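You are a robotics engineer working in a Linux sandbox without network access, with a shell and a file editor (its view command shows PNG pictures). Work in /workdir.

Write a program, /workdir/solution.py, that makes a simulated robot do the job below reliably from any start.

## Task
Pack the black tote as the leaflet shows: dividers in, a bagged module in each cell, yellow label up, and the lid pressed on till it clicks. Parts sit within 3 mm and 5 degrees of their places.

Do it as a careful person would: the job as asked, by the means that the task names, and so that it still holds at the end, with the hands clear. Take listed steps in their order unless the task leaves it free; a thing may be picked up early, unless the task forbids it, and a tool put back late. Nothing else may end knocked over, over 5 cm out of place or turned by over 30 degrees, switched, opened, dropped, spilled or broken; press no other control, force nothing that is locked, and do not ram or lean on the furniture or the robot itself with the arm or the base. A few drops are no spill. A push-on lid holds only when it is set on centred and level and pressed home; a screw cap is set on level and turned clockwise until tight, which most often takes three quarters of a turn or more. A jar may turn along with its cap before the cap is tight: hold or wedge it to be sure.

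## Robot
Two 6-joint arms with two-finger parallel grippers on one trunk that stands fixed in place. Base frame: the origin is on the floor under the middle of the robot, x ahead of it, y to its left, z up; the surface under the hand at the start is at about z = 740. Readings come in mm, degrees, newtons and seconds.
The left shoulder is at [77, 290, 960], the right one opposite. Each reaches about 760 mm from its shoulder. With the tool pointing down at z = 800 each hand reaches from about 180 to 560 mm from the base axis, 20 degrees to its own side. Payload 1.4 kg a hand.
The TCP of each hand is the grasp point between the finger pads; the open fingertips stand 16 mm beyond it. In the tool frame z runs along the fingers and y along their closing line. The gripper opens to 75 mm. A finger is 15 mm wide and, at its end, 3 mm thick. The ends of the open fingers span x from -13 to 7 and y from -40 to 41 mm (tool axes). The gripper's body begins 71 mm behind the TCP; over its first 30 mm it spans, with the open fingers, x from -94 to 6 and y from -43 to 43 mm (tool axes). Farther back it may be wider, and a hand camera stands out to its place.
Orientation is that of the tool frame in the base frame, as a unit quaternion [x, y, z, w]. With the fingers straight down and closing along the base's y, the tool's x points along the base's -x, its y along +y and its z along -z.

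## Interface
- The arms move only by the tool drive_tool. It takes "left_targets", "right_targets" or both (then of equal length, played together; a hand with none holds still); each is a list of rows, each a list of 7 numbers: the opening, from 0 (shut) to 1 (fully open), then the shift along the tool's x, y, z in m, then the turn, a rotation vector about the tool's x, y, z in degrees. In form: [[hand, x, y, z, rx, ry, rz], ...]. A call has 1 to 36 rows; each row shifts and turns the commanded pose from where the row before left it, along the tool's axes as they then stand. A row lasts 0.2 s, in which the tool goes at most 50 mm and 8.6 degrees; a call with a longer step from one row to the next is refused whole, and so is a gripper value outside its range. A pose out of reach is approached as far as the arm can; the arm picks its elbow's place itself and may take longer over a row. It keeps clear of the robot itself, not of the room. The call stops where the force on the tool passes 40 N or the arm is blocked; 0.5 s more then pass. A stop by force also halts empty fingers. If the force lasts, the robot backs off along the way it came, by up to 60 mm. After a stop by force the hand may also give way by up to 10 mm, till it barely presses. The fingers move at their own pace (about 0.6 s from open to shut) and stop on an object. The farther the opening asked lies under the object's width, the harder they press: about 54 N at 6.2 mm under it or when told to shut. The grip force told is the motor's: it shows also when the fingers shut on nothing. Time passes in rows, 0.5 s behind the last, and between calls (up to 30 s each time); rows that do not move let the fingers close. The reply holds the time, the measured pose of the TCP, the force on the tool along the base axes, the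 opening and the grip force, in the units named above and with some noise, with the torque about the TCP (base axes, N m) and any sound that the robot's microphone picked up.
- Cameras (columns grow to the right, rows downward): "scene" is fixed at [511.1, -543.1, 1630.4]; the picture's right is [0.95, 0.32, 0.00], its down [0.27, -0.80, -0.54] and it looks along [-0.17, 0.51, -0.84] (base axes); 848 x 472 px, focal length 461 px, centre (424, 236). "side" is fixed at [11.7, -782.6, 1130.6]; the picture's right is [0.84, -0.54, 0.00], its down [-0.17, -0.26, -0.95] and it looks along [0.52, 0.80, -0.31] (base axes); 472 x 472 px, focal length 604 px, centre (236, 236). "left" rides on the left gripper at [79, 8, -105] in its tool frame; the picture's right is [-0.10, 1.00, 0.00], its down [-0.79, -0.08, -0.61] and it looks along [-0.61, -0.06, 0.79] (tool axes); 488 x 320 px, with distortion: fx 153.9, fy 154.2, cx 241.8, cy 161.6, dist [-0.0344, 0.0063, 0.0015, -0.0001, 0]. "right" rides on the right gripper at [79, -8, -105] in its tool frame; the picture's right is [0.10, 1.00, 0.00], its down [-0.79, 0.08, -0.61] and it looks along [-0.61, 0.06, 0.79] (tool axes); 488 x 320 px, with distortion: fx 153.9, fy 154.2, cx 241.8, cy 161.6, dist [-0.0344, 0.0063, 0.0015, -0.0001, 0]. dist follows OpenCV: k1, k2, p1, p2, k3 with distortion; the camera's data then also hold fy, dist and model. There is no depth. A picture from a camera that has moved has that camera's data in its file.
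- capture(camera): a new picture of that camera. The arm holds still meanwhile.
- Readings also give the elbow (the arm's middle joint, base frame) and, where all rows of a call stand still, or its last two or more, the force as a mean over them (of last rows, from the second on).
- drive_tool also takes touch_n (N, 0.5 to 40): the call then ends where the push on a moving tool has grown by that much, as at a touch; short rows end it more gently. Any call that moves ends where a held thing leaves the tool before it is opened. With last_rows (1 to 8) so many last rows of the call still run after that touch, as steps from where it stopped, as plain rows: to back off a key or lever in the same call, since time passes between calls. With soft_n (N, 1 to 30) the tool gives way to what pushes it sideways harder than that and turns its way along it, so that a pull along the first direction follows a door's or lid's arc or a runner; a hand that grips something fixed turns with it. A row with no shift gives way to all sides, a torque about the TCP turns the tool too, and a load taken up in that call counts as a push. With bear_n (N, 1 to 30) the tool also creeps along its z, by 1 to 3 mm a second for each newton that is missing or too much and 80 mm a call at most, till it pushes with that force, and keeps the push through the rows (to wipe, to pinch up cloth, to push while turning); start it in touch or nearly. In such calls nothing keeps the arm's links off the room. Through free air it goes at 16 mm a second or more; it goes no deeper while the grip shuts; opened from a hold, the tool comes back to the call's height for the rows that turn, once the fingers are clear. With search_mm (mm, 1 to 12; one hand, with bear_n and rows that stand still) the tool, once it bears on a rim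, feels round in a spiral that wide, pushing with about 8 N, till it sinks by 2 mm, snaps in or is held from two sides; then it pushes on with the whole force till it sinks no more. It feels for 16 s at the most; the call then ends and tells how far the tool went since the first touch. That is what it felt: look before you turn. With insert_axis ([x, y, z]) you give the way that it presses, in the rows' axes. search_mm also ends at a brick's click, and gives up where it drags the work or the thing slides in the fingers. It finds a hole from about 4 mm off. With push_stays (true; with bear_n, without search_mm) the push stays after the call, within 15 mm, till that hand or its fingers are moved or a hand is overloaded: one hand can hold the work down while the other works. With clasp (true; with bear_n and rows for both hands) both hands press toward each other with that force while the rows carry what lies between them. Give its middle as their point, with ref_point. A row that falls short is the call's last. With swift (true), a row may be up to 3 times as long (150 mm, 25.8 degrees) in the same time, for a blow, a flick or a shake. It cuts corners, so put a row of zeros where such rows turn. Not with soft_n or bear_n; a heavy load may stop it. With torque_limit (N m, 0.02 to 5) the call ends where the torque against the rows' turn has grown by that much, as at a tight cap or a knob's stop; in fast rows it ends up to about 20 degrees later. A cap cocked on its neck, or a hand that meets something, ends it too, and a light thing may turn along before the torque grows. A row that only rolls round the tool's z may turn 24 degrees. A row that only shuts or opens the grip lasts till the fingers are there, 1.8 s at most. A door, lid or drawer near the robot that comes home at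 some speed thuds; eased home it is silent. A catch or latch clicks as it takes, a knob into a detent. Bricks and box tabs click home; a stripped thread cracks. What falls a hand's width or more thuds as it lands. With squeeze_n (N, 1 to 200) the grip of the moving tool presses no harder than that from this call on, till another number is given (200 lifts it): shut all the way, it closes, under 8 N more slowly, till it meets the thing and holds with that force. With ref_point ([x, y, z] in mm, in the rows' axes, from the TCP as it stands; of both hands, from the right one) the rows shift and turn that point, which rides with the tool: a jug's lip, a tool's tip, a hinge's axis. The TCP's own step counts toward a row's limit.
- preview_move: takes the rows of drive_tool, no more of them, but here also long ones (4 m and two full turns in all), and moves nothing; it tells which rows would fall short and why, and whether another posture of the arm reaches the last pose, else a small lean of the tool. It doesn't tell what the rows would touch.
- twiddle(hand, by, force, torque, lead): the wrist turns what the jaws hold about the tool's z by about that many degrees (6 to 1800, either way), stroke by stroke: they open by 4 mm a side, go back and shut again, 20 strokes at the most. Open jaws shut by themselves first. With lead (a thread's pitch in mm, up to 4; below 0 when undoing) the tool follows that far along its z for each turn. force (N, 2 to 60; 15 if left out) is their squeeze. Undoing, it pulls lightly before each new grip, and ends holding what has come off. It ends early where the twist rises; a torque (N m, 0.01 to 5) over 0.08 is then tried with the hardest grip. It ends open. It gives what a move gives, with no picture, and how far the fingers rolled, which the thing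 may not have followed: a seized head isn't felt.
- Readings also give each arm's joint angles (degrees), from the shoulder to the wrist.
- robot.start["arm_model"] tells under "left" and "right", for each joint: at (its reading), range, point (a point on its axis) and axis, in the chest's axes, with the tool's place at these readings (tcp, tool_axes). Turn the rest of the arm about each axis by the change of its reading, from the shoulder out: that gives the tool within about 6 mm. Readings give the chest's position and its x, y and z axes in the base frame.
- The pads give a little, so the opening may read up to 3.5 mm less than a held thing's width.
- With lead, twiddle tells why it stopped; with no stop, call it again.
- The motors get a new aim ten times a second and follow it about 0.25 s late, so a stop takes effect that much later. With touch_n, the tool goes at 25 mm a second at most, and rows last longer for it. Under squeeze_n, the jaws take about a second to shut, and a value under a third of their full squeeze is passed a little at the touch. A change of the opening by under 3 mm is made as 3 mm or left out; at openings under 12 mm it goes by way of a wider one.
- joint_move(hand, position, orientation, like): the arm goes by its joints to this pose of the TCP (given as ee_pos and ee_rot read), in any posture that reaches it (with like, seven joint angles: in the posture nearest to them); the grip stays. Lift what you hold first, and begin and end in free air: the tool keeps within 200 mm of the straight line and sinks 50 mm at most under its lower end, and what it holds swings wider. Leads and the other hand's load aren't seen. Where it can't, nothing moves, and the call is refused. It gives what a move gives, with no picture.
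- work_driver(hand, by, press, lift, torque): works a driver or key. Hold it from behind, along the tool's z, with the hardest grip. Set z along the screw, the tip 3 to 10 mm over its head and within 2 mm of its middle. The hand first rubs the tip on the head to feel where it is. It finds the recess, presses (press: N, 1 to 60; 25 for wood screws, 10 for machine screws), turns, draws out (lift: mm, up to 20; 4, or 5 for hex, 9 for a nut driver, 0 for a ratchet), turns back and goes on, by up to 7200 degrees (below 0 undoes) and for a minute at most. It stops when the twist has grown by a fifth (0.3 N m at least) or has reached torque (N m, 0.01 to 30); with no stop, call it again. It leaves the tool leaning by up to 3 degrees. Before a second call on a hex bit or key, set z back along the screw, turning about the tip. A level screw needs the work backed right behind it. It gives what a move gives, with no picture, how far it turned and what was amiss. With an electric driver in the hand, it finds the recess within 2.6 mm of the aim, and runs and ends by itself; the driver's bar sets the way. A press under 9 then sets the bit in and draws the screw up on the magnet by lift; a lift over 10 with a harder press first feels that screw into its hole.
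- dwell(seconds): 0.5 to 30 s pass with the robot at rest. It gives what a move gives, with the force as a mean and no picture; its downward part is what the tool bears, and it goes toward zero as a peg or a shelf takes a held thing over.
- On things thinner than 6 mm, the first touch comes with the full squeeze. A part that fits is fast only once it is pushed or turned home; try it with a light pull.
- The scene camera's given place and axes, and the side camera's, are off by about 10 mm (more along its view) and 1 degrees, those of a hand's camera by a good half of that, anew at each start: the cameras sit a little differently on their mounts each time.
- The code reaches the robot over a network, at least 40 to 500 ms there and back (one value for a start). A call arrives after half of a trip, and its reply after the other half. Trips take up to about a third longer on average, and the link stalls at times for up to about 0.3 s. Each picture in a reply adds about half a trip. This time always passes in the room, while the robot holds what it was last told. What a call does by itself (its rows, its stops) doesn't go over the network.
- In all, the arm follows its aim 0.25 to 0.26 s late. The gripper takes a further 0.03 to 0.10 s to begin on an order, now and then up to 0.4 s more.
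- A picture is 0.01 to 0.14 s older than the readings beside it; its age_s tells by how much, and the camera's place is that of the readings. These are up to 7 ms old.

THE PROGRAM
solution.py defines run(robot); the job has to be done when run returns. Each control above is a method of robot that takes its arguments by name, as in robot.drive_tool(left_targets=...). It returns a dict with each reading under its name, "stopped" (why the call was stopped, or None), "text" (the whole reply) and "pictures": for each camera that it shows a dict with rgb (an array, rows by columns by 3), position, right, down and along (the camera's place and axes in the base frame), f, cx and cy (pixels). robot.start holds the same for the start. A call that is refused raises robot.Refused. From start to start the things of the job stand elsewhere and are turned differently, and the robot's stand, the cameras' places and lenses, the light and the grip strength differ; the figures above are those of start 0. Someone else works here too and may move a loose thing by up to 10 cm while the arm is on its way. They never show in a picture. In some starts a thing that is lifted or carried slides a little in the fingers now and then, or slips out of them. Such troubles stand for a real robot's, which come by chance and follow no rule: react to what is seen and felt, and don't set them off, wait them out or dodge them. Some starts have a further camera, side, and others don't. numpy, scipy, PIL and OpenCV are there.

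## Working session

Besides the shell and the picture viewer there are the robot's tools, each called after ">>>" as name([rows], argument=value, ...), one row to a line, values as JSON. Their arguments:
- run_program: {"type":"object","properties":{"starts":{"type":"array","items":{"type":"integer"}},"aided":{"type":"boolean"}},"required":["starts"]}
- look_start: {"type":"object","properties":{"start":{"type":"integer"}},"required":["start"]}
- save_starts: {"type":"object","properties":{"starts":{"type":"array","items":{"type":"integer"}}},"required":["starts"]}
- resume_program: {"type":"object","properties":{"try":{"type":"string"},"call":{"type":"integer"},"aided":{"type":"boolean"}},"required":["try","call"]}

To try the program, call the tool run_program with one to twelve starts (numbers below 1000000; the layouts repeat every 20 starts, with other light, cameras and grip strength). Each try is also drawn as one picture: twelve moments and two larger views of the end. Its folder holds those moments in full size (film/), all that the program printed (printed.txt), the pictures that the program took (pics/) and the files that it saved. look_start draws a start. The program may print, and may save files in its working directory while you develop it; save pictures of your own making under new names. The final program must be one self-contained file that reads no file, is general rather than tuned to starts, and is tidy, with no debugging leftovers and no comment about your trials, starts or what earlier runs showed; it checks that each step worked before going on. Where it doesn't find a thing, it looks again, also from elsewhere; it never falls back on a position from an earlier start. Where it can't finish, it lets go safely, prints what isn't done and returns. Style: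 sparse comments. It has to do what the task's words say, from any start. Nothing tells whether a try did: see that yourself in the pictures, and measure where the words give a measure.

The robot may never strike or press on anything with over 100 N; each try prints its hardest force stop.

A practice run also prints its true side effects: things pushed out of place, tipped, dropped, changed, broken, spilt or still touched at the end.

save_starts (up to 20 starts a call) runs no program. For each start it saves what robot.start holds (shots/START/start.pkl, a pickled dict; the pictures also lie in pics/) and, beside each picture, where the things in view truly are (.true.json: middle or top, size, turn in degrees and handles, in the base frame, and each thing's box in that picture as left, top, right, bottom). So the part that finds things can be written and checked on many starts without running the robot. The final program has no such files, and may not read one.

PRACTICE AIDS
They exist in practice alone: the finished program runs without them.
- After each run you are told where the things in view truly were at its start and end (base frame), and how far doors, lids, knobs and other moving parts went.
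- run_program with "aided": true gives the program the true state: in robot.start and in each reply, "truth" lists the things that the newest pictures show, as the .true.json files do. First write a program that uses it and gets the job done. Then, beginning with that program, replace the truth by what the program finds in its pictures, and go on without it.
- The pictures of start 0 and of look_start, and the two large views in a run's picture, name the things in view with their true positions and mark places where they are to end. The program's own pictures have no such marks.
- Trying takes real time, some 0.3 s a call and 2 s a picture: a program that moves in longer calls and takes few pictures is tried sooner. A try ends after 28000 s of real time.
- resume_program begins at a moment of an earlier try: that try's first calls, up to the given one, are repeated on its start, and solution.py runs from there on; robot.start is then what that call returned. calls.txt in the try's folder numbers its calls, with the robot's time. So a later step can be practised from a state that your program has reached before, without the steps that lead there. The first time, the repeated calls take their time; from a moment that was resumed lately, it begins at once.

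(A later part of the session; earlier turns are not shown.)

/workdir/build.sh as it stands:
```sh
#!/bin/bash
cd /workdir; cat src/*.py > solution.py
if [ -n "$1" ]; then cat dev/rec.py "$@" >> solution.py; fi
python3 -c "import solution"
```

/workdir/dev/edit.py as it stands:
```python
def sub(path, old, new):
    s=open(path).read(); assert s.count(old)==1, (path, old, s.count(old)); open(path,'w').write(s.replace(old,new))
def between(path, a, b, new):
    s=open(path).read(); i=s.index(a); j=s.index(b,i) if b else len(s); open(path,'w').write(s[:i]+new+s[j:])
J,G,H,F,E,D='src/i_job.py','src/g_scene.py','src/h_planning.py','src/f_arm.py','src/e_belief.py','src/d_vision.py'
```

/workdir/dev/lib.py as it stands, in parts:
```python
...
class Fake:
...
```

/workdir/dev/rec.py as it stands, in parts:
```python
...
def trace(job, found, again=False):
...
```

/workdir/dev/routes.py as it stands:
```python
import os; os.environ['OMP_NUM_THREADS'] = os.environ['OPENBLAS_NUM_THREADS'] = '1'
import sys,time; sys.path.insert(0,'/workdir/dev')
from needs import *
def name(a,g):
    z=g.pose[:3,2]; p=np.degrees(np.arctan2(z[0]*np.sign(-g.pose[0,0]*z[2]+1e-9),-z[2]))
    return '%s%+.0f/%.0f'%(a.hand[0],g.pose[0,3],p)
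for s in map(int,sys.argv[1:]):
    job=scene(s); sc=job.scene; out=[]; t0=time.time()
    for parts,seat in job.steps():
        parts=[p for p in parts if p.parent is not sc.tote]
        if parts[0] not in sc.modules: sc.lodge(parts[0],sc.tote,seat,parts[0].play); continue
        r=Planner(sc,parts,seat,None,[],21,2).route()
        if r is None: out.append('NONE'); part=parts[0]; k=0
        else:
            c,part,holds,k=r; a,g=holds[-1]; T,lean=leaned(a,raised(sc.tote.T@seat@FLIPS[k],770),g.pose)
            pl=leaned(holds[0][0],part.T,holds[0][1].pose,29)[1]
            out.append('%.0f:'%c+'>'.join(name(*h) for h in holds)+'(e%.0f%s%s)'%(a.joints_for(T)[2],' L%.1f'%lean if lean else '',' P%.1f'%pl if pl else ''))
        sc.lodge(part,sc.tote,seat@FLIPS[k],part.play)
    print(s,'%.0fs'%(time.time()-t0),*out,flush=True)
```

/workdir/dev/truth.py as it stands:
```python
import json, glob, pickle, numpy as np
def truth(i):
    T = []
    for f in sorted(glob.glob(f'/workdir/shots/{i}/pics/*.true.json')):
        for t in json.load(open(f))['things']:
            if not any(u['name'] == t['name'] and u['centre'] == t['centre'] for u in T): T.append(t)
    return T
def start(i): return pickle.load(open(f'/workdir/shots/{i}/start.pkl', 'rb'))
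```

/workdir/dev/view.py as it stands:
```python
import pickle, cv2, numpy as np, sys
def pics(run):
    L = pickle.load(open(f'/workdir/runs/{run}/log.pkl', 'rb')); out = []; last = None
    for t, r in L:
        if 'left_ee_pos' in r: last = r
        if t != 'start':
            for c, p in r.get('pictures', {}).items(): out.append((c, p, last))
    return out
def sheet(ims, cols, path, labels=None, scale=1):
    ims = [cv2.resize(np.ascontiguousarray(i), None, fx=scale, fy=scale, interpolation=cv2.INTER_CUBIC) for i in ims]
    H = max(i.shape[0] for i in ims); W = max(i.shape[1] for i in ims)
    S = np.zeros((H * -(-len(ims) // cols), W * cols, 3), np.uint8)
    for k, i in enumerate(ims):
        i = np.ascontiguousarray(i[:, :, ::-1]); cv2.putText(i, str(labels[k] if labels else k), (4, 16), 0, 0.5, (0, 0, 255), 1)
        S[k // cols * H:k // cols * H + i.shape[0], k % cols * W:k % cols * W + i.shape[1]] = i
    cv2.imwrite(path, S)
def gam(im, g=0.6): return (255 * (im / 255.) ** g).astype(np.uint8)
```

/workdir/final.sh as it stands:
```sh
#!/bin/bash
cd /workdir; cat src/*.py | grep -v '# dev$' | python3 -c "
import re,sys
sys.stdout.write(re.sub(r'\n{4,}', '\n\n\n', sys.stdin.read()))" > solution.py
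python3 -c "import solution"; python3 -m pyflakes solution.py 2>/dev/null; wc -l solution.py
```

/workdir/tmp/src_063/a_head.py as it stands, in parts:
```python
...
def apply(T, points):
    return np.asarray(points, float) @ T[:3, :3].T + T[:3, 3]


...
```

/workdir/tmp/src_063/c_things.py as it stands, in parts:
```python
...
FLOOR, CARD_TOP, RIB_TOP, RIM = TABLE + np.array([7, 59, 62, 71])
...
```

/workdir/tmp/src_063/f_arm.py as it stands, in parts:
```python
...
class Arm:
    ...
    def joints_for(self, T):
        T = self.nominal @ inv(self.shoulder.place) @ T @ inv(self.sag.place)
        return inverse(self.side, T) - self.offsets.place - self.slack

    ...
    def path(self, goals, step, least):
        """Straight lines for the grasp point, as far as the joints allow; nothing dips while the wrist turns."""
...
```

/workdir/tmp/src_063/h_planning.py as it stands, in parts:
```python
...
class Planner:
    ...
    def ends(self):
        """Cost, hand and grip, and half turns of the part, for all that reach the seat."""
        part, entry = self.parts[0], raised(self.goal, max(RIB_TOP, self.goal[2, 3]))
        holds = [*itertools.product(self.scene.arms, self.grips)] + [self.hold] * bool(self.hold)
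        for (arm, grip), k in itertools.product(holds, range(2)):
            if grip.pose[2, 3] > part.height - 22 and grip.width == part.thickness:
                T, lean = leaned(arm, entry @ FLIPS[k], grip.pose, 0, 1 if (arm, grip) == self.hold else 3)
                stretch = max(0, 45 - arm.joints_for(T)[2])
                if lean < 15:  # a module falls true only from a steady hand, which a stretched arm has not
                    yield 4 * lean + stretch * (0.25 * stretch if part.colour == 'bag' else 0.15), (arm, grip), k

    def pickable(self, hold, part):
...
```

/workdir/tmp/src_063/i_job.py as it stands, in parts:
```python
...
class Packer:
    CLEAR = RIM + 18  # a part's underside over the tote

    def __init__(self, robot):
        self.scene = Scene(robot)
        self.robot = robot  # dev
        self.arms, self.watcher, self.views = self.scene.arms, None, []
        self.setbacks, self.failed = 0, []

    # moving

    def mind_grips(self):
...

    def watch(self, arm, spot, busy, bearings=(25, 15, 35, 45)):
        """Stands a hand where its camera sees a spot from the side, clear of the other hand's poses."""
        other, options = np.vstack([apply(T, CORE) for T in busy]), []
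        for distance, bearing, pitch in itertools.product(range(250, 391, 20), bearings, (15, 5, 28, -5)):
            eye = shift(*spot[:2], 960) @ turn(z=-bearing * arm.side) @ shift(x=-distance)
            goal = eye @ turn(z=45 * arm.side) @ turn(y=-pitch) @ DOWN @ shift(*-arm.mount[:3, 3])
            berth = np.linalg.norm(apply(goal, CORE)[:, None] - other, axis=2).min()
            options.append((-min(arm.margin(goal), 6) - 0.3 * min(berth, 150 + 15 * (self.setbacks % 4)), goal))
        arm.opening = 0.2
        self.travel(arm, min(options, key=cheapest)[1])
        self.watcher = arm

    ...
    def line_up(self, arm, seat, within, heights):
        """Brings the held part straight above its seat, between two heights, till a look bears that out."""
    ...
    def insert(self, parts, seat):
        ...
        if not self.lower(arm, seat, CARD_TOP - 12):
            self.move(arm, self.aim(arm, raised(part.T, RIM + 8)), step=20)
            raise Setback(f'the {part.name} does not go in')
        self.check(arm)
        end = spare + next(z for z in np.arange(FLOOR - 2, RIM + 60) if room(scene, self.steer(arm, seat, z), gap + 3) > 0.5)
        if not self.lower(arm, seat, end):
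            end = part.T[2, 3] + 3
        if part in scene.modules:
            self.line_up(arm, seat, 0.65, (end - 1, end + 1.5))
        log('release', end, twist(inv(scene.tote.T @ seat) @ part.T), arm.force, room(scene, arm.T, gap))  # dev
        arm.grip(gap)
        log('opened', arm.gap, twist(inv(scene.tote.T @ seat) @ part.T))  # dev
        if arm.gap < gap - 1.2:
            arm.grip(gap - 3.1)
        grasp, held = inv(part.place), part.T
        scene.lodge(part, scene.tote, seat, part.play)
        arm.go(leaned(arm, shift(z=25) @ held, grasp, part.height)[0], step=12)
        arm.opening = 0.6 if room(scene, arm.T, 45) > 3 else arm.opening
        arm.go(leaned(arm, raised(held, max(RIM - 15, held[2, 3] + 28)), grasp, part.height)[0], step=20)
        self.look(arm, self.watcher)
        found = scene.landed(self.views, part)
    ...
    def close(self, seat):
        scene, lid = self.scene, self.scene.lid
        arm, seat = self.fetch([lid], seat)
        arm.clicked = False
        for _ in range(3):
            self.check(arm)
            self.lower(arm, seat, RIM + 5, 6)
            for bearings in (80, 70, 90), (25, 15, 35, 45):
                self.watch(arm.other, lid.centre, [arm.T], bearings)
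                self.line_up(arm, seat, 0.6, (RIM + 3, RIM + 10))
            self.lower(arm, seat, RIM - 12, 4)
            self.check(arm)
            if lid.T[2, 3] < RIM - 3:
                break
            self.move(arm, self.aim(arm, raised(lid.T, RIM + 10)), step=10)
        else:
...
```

View /workdir/tmp/s629.png

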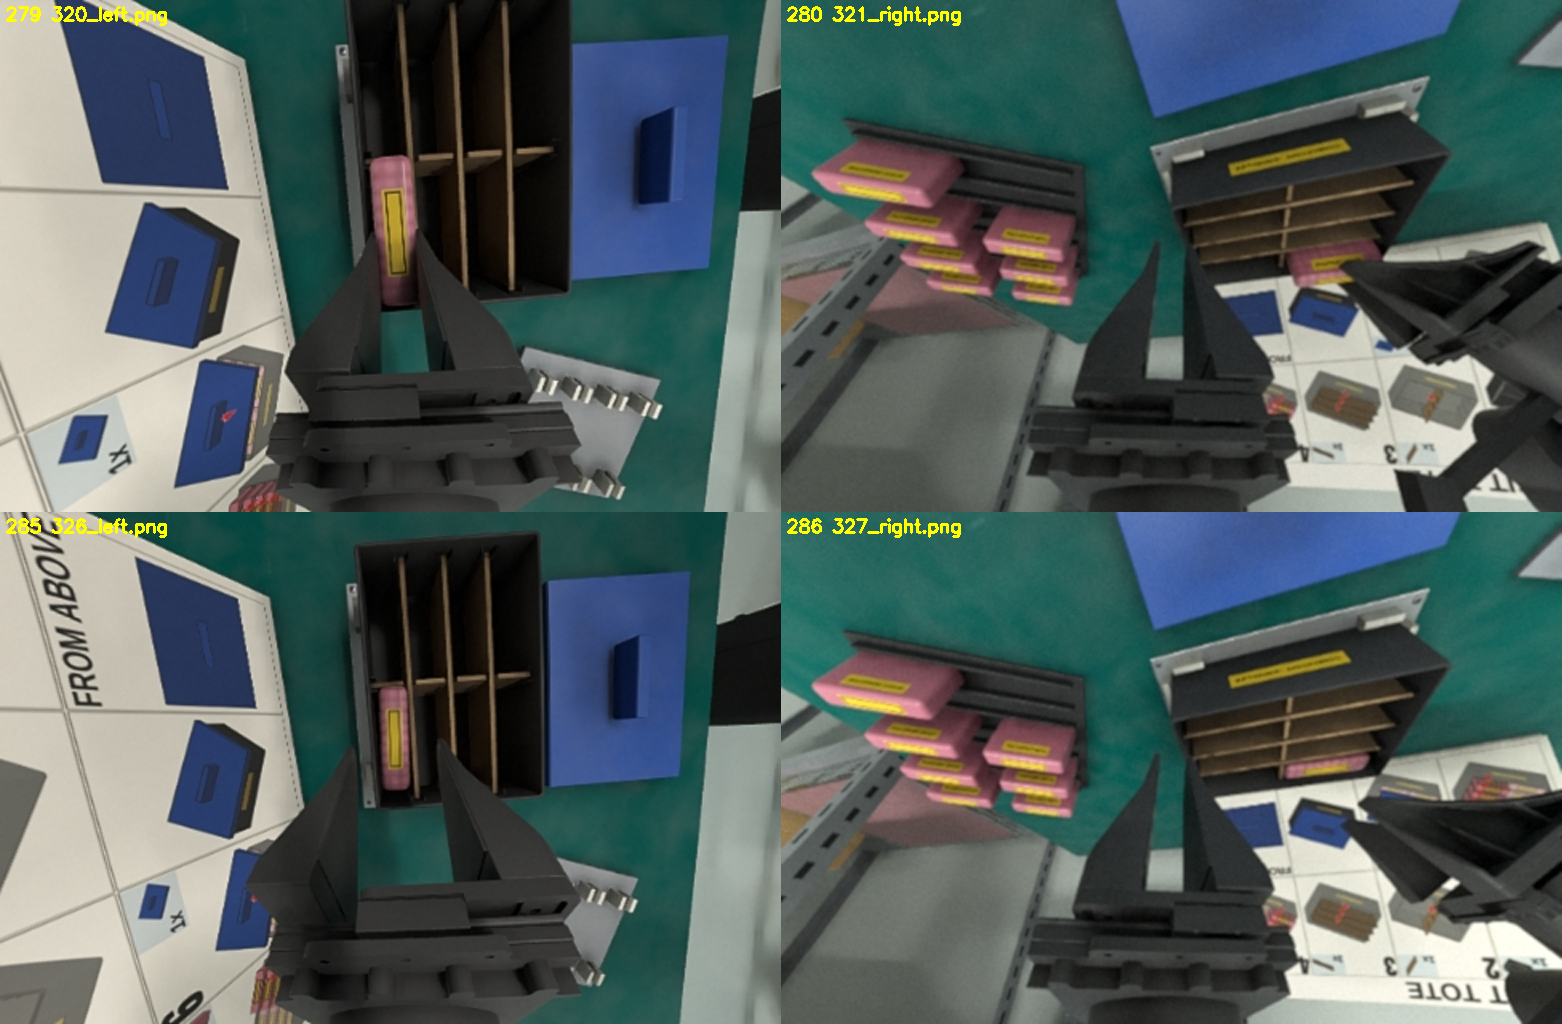

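View /workdir/tmp/s637.png

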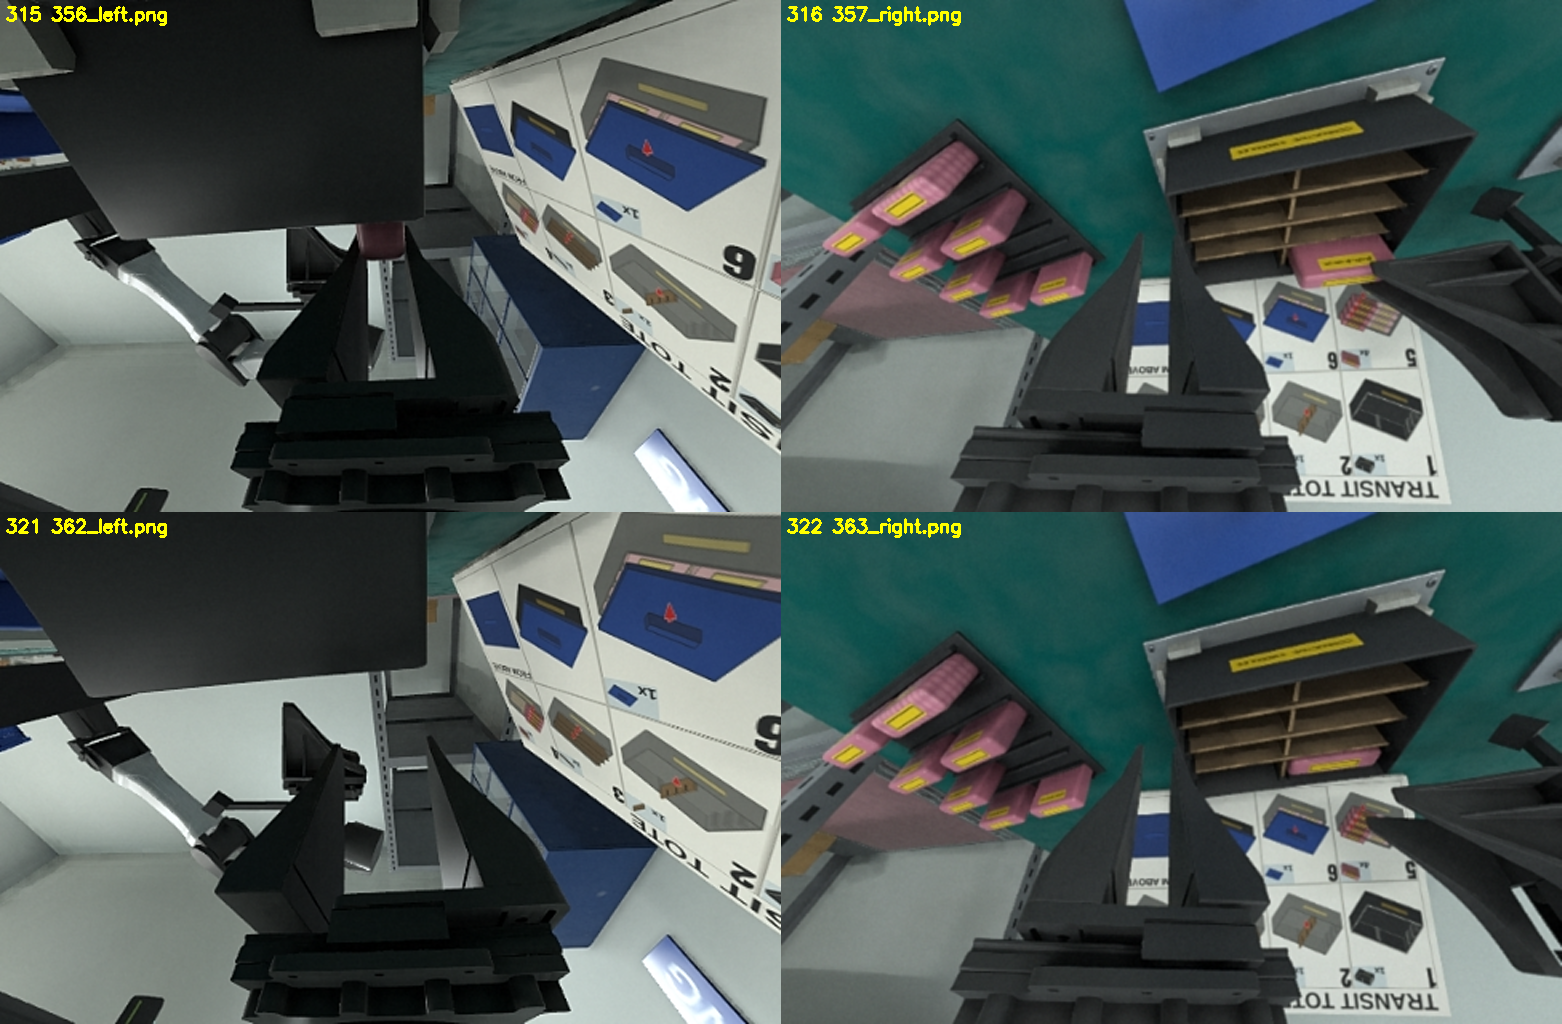

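```bash
cd /workdir && cat > dev/tilts.py <<'EOF'
"""Truth of the held module at each look, against the estimate."""
import sys; sys.path.insert(0,'/workdir/dev')
from lib import *
np.set_printoptions(precision=1,suppress=True,linewidth=220)
run=sys.argv[1]; F=Fake(run); TR=pickle.load(open(f'/workdir/runs/{run}/trace.pkl','rb'))
for p in range(int(sys.argv[2]),int(sys.argv[3])+1):
    a=TR[p]; held=[x for x in a['things'] if x[2]]
    if held: k=held[0][0]
    T=[x for x in a['things'] if x[0]==k][0]; tt=[x for x in a['things'] if x[0]==1][0][1]
    tr=F.L[a['call']][1].get('truth',[]); m=[x for x in tr if 'module' in x['name']]; t=[x for x in tr if 'black tote' in x['name']]
    c=apply(T[1],[0,0,29]); up=T[1][:3,2]
    x=min(m,key=lambda x:np.linalg.norm(np.array(x['centre'])-c)) if m else None
    print(p,a['hand'],T[2],T[3],'est',c-tt[:3,3]*[1,1,0],'top leans',np.degrees(up[:2]),'true',None if not(x and t) else np.array(x['centre'])-np.array(t[0]['centre'])*[1,1,0],x and (x.get('tilt'),np.diff(x.get('foot_top_z',[0,0])),x['yaw']))
EOF
python3 dev/tilts.py 062_start497 56 67; python3 dev/tilts.py 062_start489 100 111;  python3 dev/tilts.py 062_start509 62 71; python3 dev/tilts.py 062_start537 64 81
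```

```text
56 right right (49, 56) est [-287.    54.8  954.6] top leans [ -0.1 -24. ] true [-287.   53.  954.] (26, array([87.]), 111.0)
57 left right (49, 56) est [-287.    54.8  954.6] top leans [ -0.1 -24. ] true [-287.   53.  954.] (26, array([87.]), 111.0)
58 left left (111, 138) est [ 47.1  40.2 858.6] top leans [0.4 1.6] true [ 48.  41. 858.] (2, array([59.]), 90.0)
59 right left (111, 138) est [ 47.1  40.2 858.6] top leans [0.4 1.6] true [ 48.  41. 858.] (2, array([59.]), 90.0)
60 left left (112, 133) est [ 46.2  43.6 844.6] top leans [-0.2 -0. ] true [ 47.  45. 844.] (2, array([60.]), 90.0)
61 right left (112, 133) est [ 46.2  43.6 844.6] top leans [-0.2 -0. ] true [ 47.  45. 844.] (2, array([60.]), 90.0)
62 left left (81, 85) est [ 47.9  44.9 815.3] top leans [ 0.1 -0.4] true [ 48.  46. 815.] (2, array([60.]), 90.0)
63 right left (81, 85) est [ 47.9  44.9 815.3] top leans [ 0.1 -0.4] true [ 48.  46. 815.] (2, array([60.]), 90.0)
64 left left (64, 66) est [ 46.4  44.8 802.3] top leans [ 0.7 -0.3] true [ 47.  46. 802.] (2, array([60.]), 90.0)
65 right left (64, 66) est [ 46.4  44.8 802.3] top leans [ 0.7 -0.3] true [ 47.  46. 802.] (2, array([60.]), 90.0)
66 left None (53, 53) est [ 50.6  45.9 776. ] top leans [0.1 0. ] true [ 50.  46. 776.] (0, array([58.]), 90.0)
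67 right None (53, 53) est [ 50.6  45.9 776. ] top leans [0.1 0. ] true [ 50.  46. 776.] (0, array([58.]), 90.0)
62 right right (148, 152) est [  5.3  39.6 835.9] top leans [1.3 1.4] true [  7.  39. 835.] (2, array([60.]), -90.0)
63 left right (148, 152) est [  5.3  39.6 835.9] top leans [1.3 1.4] true [  7.  39. 835.] (2, array([60.]), -90.0)
64 right right (127, 129) est [ 13.4  44.8 851.5] top leans [-2.3 -0.4] true [ 15.  44. 851.] (3, array([59.]), -90.0)
65 left right (127, 129) est [ 13.4  44.8 851.5] top leans [-2.3 -0.4] true [ 15.  44. 851.] (3, array([59.]), -90.0)
66 right right (118, 120) est [ 12.9  44.3 811.5] top leans [0.5 0.2] true [ 14.  44. 811.] (1, array([59.]), -90.0)
67 left right (118, 120) est [ 12.9  44.3 811.5] top leans [0.5 0.2] true [ 14.  44. 811.] (1, array([58.]), -90.0)
68 right right (99, 107) est [ 15.   44.5 803.4] top leans [-0.3 -0.2] true [ 17.  44. 803.] (1, array([59.]), -90.0)
69 left right (99, 107) est [ 15.   44.5 803.4] top leans [-0.3 -0.2] true [ 17.  44. 803.] (1, array([59.]), -90.0)
70 right None (74, 81) est [ 17.8  44.1 776.1] top leans [ 0.2 -0. ] true [ 19.  43. 776.] (0, array([58.]), -90.0)
71 left None (74, 81) est [ 17.8  44.1 776.1] top leans [ 0.2 -0. ] true [ 19.  43. 776.] (0, array([58.]), -90.0)
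64 right right (68, 74) est [-297.    56.   949.8] top leans [-16.  -22.3] true [-298.   56.  948.] (29, array([89.]), 86.0)
65 left right (68, 74) est [-297.    56.   949.8] top leans [-16.  -22.3] true [-298.   56.  948.] (29, array([89.]), 86.0)
66 left left (131, 134) est [ 47.4  42.8 858.7] top leans [-0.5 -0.6] true [ 47.  44. 858.] (1, array([59.]), 90.0)
67 right left (131, 134) est [ 47.4  42.8 858.7] top leans [-0.5 -0.6] true [ 47.  44. 858.] (1, array([59.]), 90.0)
68 left left (113, 124) est [ 47.9  44.  844.2] top leans [-0.   0.2] true [ 48.  45. 844.] (0, array([58.]), 90.0)
69 right left (113, 124) est [ 47.9  44.  844.2] top leans [-0.   0.2] true [ 48.  45. 844.] (0, array([58.]), 90.0)
70 left left (74, 79) est [ 46.1  44.2 817.2] top leans [0.4 0. ] true [ 46.  45. 817.] (1, array([59.]), 90.0)
71 right left (74, 79) est [ 46.1  44.2 817.2] top leans [0.4 0. ] true [ 46.  45. 817.] (1, array([59.]), 90.0)
72 left left (60, 64) est [ 48.   45.2 802.2] top leans [0.1 1.1] true [ 47.  45. 803.] (0, array([58.]), 90.0)
73 right left (60, 64) est [ 48.   45.2 802.2] top leans [0.1 1.1] true [ 47.  45. 803.] (0, array([58.]), 90.0)
74 left left (66, 68) est [ 47.8  44.5 805.6] top leans [-0.6  0.1] true [ 46.  44. 807.] (1, array([59.]), 89.0)
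75 right left (66, 68) est [ 47.8  44.5 805.6] top leans [-0.6  0.1] true [ 46.  44. 807.] (1, array([59.]), 89.0)
76 left left (62, 65) est [ 47.6  44.  804.1] top leans [0.  0.7] true [ 46.  44. 805.] (1, array([60.]), 89.0)
77 right left (62, 65) est [ 47.6  44.  804.1] top leans [0.  0.7] true [ 46.  44. 805.] (1, array([60.]), 89.0)
78 left left (61, 65) est [ 47.3  43.9 804.7] top leans [0.3 0.1] true [ 45.  44. 806.] (1, array([60.]), 91.0)
79 right left (61, 65) est [ 47.3  43.9 804.7] top leans [0.3 0.1] true [ 45.  44. 806.] (1, array([60.]), 91.0)
80 left None (50, 50) est [ 45.7  45.5 776. ] top leans [0.1 0. ] true [ 45.  45. 776.] (0, array([58.]), 91.0)
81 right None (50, 50) est [ 45.7  45.5 776. ] top leans [0.1 0. ] true [ 45.  45. 776.] (0, array([58.]), 91.0)Traceback (most recent call last):
  File "/workdir/dev/tilts.py", line 9, in <module>
    T=[x for x in a['things'] if x[0]==k][0]; tt=[x for x in a['things'] if x[0]==1][0][1]
                                       ^
NameError: name 'k' is not defined
```

```bash
cd /workdir && for d in runs/03[2-9]_* runs/04* runs/05[12]_* runs/06*; do s=${d##*start}; n=$(grep -c "slipped" $d/printed.txt 2>/dev/null); m=$(grep -c " slid " $d/log.txt 2>/dev/null); k=$(grep -c " doubt " $d/log.txt 2>/dev/null); g=$(grep -c "not go in" $d/printed.txt); [ "$n" != 0 -o -n "$m" -o "$g" != 0 ] && echo "$((s%20)) $(basename $d) slipped=$n slid=$m doubt=$k notin=$g"; done | sort -n; python3 -c "
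import numpy as np
R=np.load('tmp/drops3.npy'); R=R[R[:,16]<3]
for name,m in ('h>=26 e>=45',(R[:,15]>=26)&(R[:,4]>=45)),('h>=26 e<45',(R[:,15]>=26)&(R[:,4]<45)),('h<26 e>=45',(R[:,15]<26)&(R[:,4]>=45)),('h<26 e<45',(R[:,15]<26)&(R[:,4]<45)):
    print(name,m.sum(),'esterr',R[m,7:9].std(0).round(2),'atrel',R[m,9:11].std(0).round(2),'kick',R[m,11:13].std(0).round(2),'end',R[m,13:15].std(0).round(2),'tilt',R[m,16].mean().round(2))
for l in np.unique(R[:,1]%20):
    m=R[:,1]%20==l; print(l,m.sum(),'esterr',R[m,7:9].std(0).round(2),'kick',R[m,11:13].std(0).round(2),'end',R[m,13:15].std(0).round(2),'tilt',R[m,16].mean().round(2))
"
```

```text
1 034_start61 slipped=0 slid=4 doubt=9 notin=0
1 035_start61 slipped=0 slid=3 doubt=1 notin=0
1 036_start61 slipped=0 slid=0 doubt=0 notin=0
1 038_start401 slipped=0 slid= doubt= notin=1
1 051_start401 slipped=1 slid=1 doubt=1 notin=0
3 033_start43 slipped=7 slid=0 doubt=1 notin=0
3 036_start63 slipped=0 slid=0 doubt=1 notin=0
3 051_start403 slipped=0 slid=0 doubt=1 notin=0
4 033_start44 slipped=7 slid=0 doubt=0 notin=0
4 051_start404 slipped=0 slid=0 doubt=1 notin=0
6 032_start66 slipped=0 slid=0 doubt=3 notin=0
6 062_start446 slipped=0 slid=0 doubt=3 notin=0
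6 062_start466 slipped=0 slid=2 doubt=3 notin=0
7 039_start407 slipped=1 slid= doubt= notin=0
7 063_start607 slipped=0 slid= doubt= notin=1
8 032_start88 slipped=0 slid=0 doubt=1 notin=0
8 062_start448 slipped=0 slid=0 doubt=1 notin=0
9 032_start69 slipped=0 slid=0 doubt=2 notin=1
9 061_start449 slipped=0 slid=0 doubt=2 notin=0
9 062_start469 slipped=0 slid=0 doubt=3 notin=0
9 062_start489 slipped=0 slid=0 doubt=9 notin=1
9 062_start509 slipped=0 slid=1 doubt=2 notin=0
9 063_start609 slipped=2 slid= doubt= notin=1
10 033_start50 slipped=7 slid=0 doubt=1 notin=2
11 038_start411 slipped=0 slid= doubt= notin=1
12 033_start52 slipped=8 slid=0 doubt=2 notin=0
12 038_start412 slipped=0 slid= doubt= notin=1
13 034_start53 slipped=0 slid=1 doubt=18 notin=12
13 036_start53 slipped=0 slid=0 doubt=1 notin=0
14 032_start74 slipped=0 slid=0 doubt=1 notin=0
14 062_start454 slipped=0 slid=0 doubt=1 notin=0
15 034_start55 slipped=0 slid=0 doubt=6 notin=0
16 036_start56 slipped=0 slid=0 doubt=2 notin=0
16 039_start416 slipped=1 slid= doubt= notin=0
17 032_start77 slipped=0 slid=0 doubt=4 notin=0
17 032_start97 slipped=0 slid=1 doubt=3 notin=0
17 037_start417 slipped=0 slid= doubt= notin=2
17 060_start437 slipped=0 slid=2 doubt=8 notin=0
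17 061_start457 slipped=0 slid=4 doubt=23 notin=4
17 062_start477 slipped=0 slid=0 doubt=3 notin=0
17 062_start497 slipped=0 slid=1 doubt=13 notin=0
17 062_start517 slipped=0 slid=2 doubt=12 notin=0
17 062_start537 slipped=0 slid=1 doubt=16 notin=0
17 062_start557 slipped=1 slid=2 doubt=17 notin=0
18 034_start58 slipped=0 slid=0 doubt=8 notin=0
h>=26 e>=45 41 esterr [0.49 0.59] atrel [0.58 0.9 ] kick [0.6  0.44] end [0.86 0.9 ] tilt 0.44
h>=26 e<45 18 esterr [0.72 0.81] atrel [0.75 0.88] kick [1.1 0.7] end [1.51 1.04] tilt 0.94
h<26 e>=45 141 esterr [0.49 0.58] atrel [0.59 0.69] kick [0.55 0.52] end [0.75 0.8 ] tilt 0.44
h<26 e<45 7 esterr [0.51 0.4 ] atrel [0.49 0.76] kick [0.45 0.35] end [0.64 0.99] tilt 0.29
1.0 14 esterr [0.26 0.52] kick [0.59 0.61] end [0.73 0.85] tilt 0.57
3.0 14 esterr [0.36 0.29] kick [0.46 0.  ] end [0.72 0.49] tilt 0.36
4.0 11 esterr [0.4  0.49] kick [0.45 0.29] end [0.57 0.51] tilt 0.64
6.0 24 esterr [0.43 0.61] kick [0.4  0.58] end [0.56 1.  ] tilt 0.33
8.0 16 esterr [0.36 0.62] kick [0.56 0.43] end [0.75 0.94] tilt 0.25
9.0 40 esterr [0.6  0.56] kick [0.79 0.48] end [1.22 0.93] tilt 0.6
10.0 3 esterr [0.21 0.43] kick [0.47 0.47] end [0.47 0.  ] tilt 0.33
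12.0 3 esterr [0.14 0.43] kick [0.   0.47] end [0.47 0.  ] tilt 0.0
13.0 6 esterr [0.65 0.86] kick [0.58 0.37] end [0.47 0.9 ] tilt 0.17
14.0 16 esterr [0.42 0.54] kick [0.6  0.53] end [0.6  0.78] tilt 0.19
15.0 3 esterr [0.36 0.45] kick [0.47 0.  ] end [0.   0.47] tilt 0.0
16.0 3 esterr [0.27 0.88] kick [0.47 0.  ] end [0.94 1.25] tilt 0.0
17.0 51 esterr [0.63 0.67] kick [0.71 0.56] end [0.98 0.79] tilt 0.73
18.0 3 esterr [0.36 0.37] kick [0.47 0.  ] end [0.82 0.47] tilt 0.33
```

```bash
cd /workdir && cat dev/m_try.py && PYTHONPATH=dev python3 - <<'EOF'
from edit import *
sub(H, """                stretch = max(0, 45 - arm.joints_for(T)[2])
                if lean < 15:  # a module falls true only from a steady hand, which a stretched arm has not
                    yield 4 * lean + stretch * (0.25 * stretch if part.colour == 'bag' else 0.15), (arm, grip), k
""", """                elbow = arm.joints_for(T)[2]
                # a module falls true only from a steady hand, which a stretched arm has not
                stretch = 0.25 * max(0, 49 - elbow) ** 2 if part.colour == 'bag' else 0.15 * max(0, 45 - elbow)
                if lean < 15:
                    yield 4 * lean + stretch, (arm, grip), k
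""")
sub(J, """    CLEAR = RIM + 18  # a part's underside over the tote
""", """    CLEAR = RIM + 18  # a part's underside over the tote
    ACROSS, ALONG = (25, 15, 35, 45), (80, 70, 90)  # bearings from which a hand looks at the tote
""")
sub(J, "bearings=(25, 15, 35, 45)):", "bearings=ACROSS):")
sub(J, "for bearings in (80, 70, 90), (25, 15, 35, 45):", "for bearings in self.ALONG, self.ACROSS:")
sub(J, """            self.line_up(arm, seat, 0.65, (end - 1, end + 1.5))
""", """            self.line_up(arm, seat, 0.65, (end - 1, end + 1.5))
            if arm.T[2, 2] > -0.47:  # the camera of so level a hand does not see into the tote
                self.watch(arm.other, part.centre, [arm.T], self.ALONG)
                self.line_up(arm, seat, 0.65, (end - 1, end + 1.5))
""")
EOF
./build.sh; (python3 dev/routes.py 9 14 6 > tmp/r1.txt &  python3 dev/routes.py 17 8 19 0 > tmp/r2.txt; wait); cat tmp/r1.txt tmp/r2.txt | cut -c1-300
```

```text
def run(robot):
    robot = Recorder(robot)
    job = resumed(robot, open('/workdir/tmp/from').read().strip()) if robot.start['t'] > 1 else Packer(robot)
    try:
        globals().get('meddle', lambda job: None)(job)
        job.pack()
    except Exception as e:
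        import traceback
        print(repr(e)[:200]); log(traceback.format_exc()[-900:])
        robot.dwell(seconds=1); job.look(*job.arms); robot.capture(camera='scene')
    job.report(); job.leave(); robot.save()
9 34s 24:r+13/-43>l-25/-66(e55) 5:r+25/-58(e57) 3:r+25/-43(e54) 2:r+13/-35(e55) 6:r-13/-66(e56) 3:r+0/30(e55) 2:r+13/10(e55) 2:r+0/-20(e55)
14 29s 26:l-25/-50>r+25/-58(e51) 2:r+0/20(e55) 0:r+0/-20(e55) 0:r+0/-10(e60) 15:r+25/-58(e48) 1:r+0/10(e58) 0:r+0/-10(e63) 0:r+0/-10(e76)
6 46s 11:l+13/-66(e58 P4.5) 24:r+25/-50(e45) 3:r+25/-43(e54) 4:r-13/-35(e55) 24:r-25/40(e44) 5:r+13/30(e53) 6:r+0/-35(e59 P3.8) 9:r+0/-20(e55 P5.5)
17 55s 34:r-13/-28>l+32/-82(e43) 26:r-25/-35>l+25/-74(e53) 6:r+0/40(e52) 4:r+0/20(e55) 88:r+13/-58(e33 L7.0) 42:r+0/-20>l+0/180>r-25/-74(e49) 13:r+0/-50(e54 P7.5) 13:r+0/-58(e74 P6.8)
8 13s 5:l+0/-58(e51) 5:l-25/-58(e69) 3:r+25/-43(e54) 2:r+13/-35(e55) 9:r-25/-58(e50) 3:r+0/30(e55) 4:r+0/-35(e59 P2.8) 6:r+0/-28(e65 P1.8)
19 11s 1:l+0/-20(e57) 2:l+0/-35(e81) 2:r+0/-43(e57) 1:r+0/-35(e57) 2:r+13/-43(e54) 1:r+0/-35(e56) 1:r+0/-28(e61) 1:r-13/-20(e59)
0 9s 2:l+0/-43(e63) 1:r+0/-35(e59) 1:r+0/-28(e64) 0:r+0/-20(e66) 1:r+0/10(e56) 1:r+0/-0(e63) 1:r+0/-0(e54) 0:r+0/-0(e68)
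```

```bash
cd /workdir && cat > dev/m_far.py <<'EOF'


def meddle(job):
    steps = list(job.steps())
    job.steps = lambda: steps[:6] + steps[8:9]
EOF
./build.sh dev/m_try.py dev/m_far.py && tail -22 solution.py
```

```text
def traced(job, found):
    trace(job, found)
    return found


def run(robot):
    robot = Recorder(robot)
    job = resumed(robot, open('/workdir/tmp/from').read().strip()) if robot.start['t'] > 1 else Packer(robot)
    try:
        globals().get('meddle', lambda job: None)(job)
        job.pack()
    except Exception as e:
        import traceback
        print(repr(e)[:200]); log(traceback.format_exc()[-900:])
        robot.dwell(seconds=1); job.look(*job.arms); robot.capture(camera='scene')
    job.report(); job.leave(); robot.save()


def meddle(job):
    steps = list(job.steps())
    job.steps = lambda: steps[:6] + steps[8:9]
```

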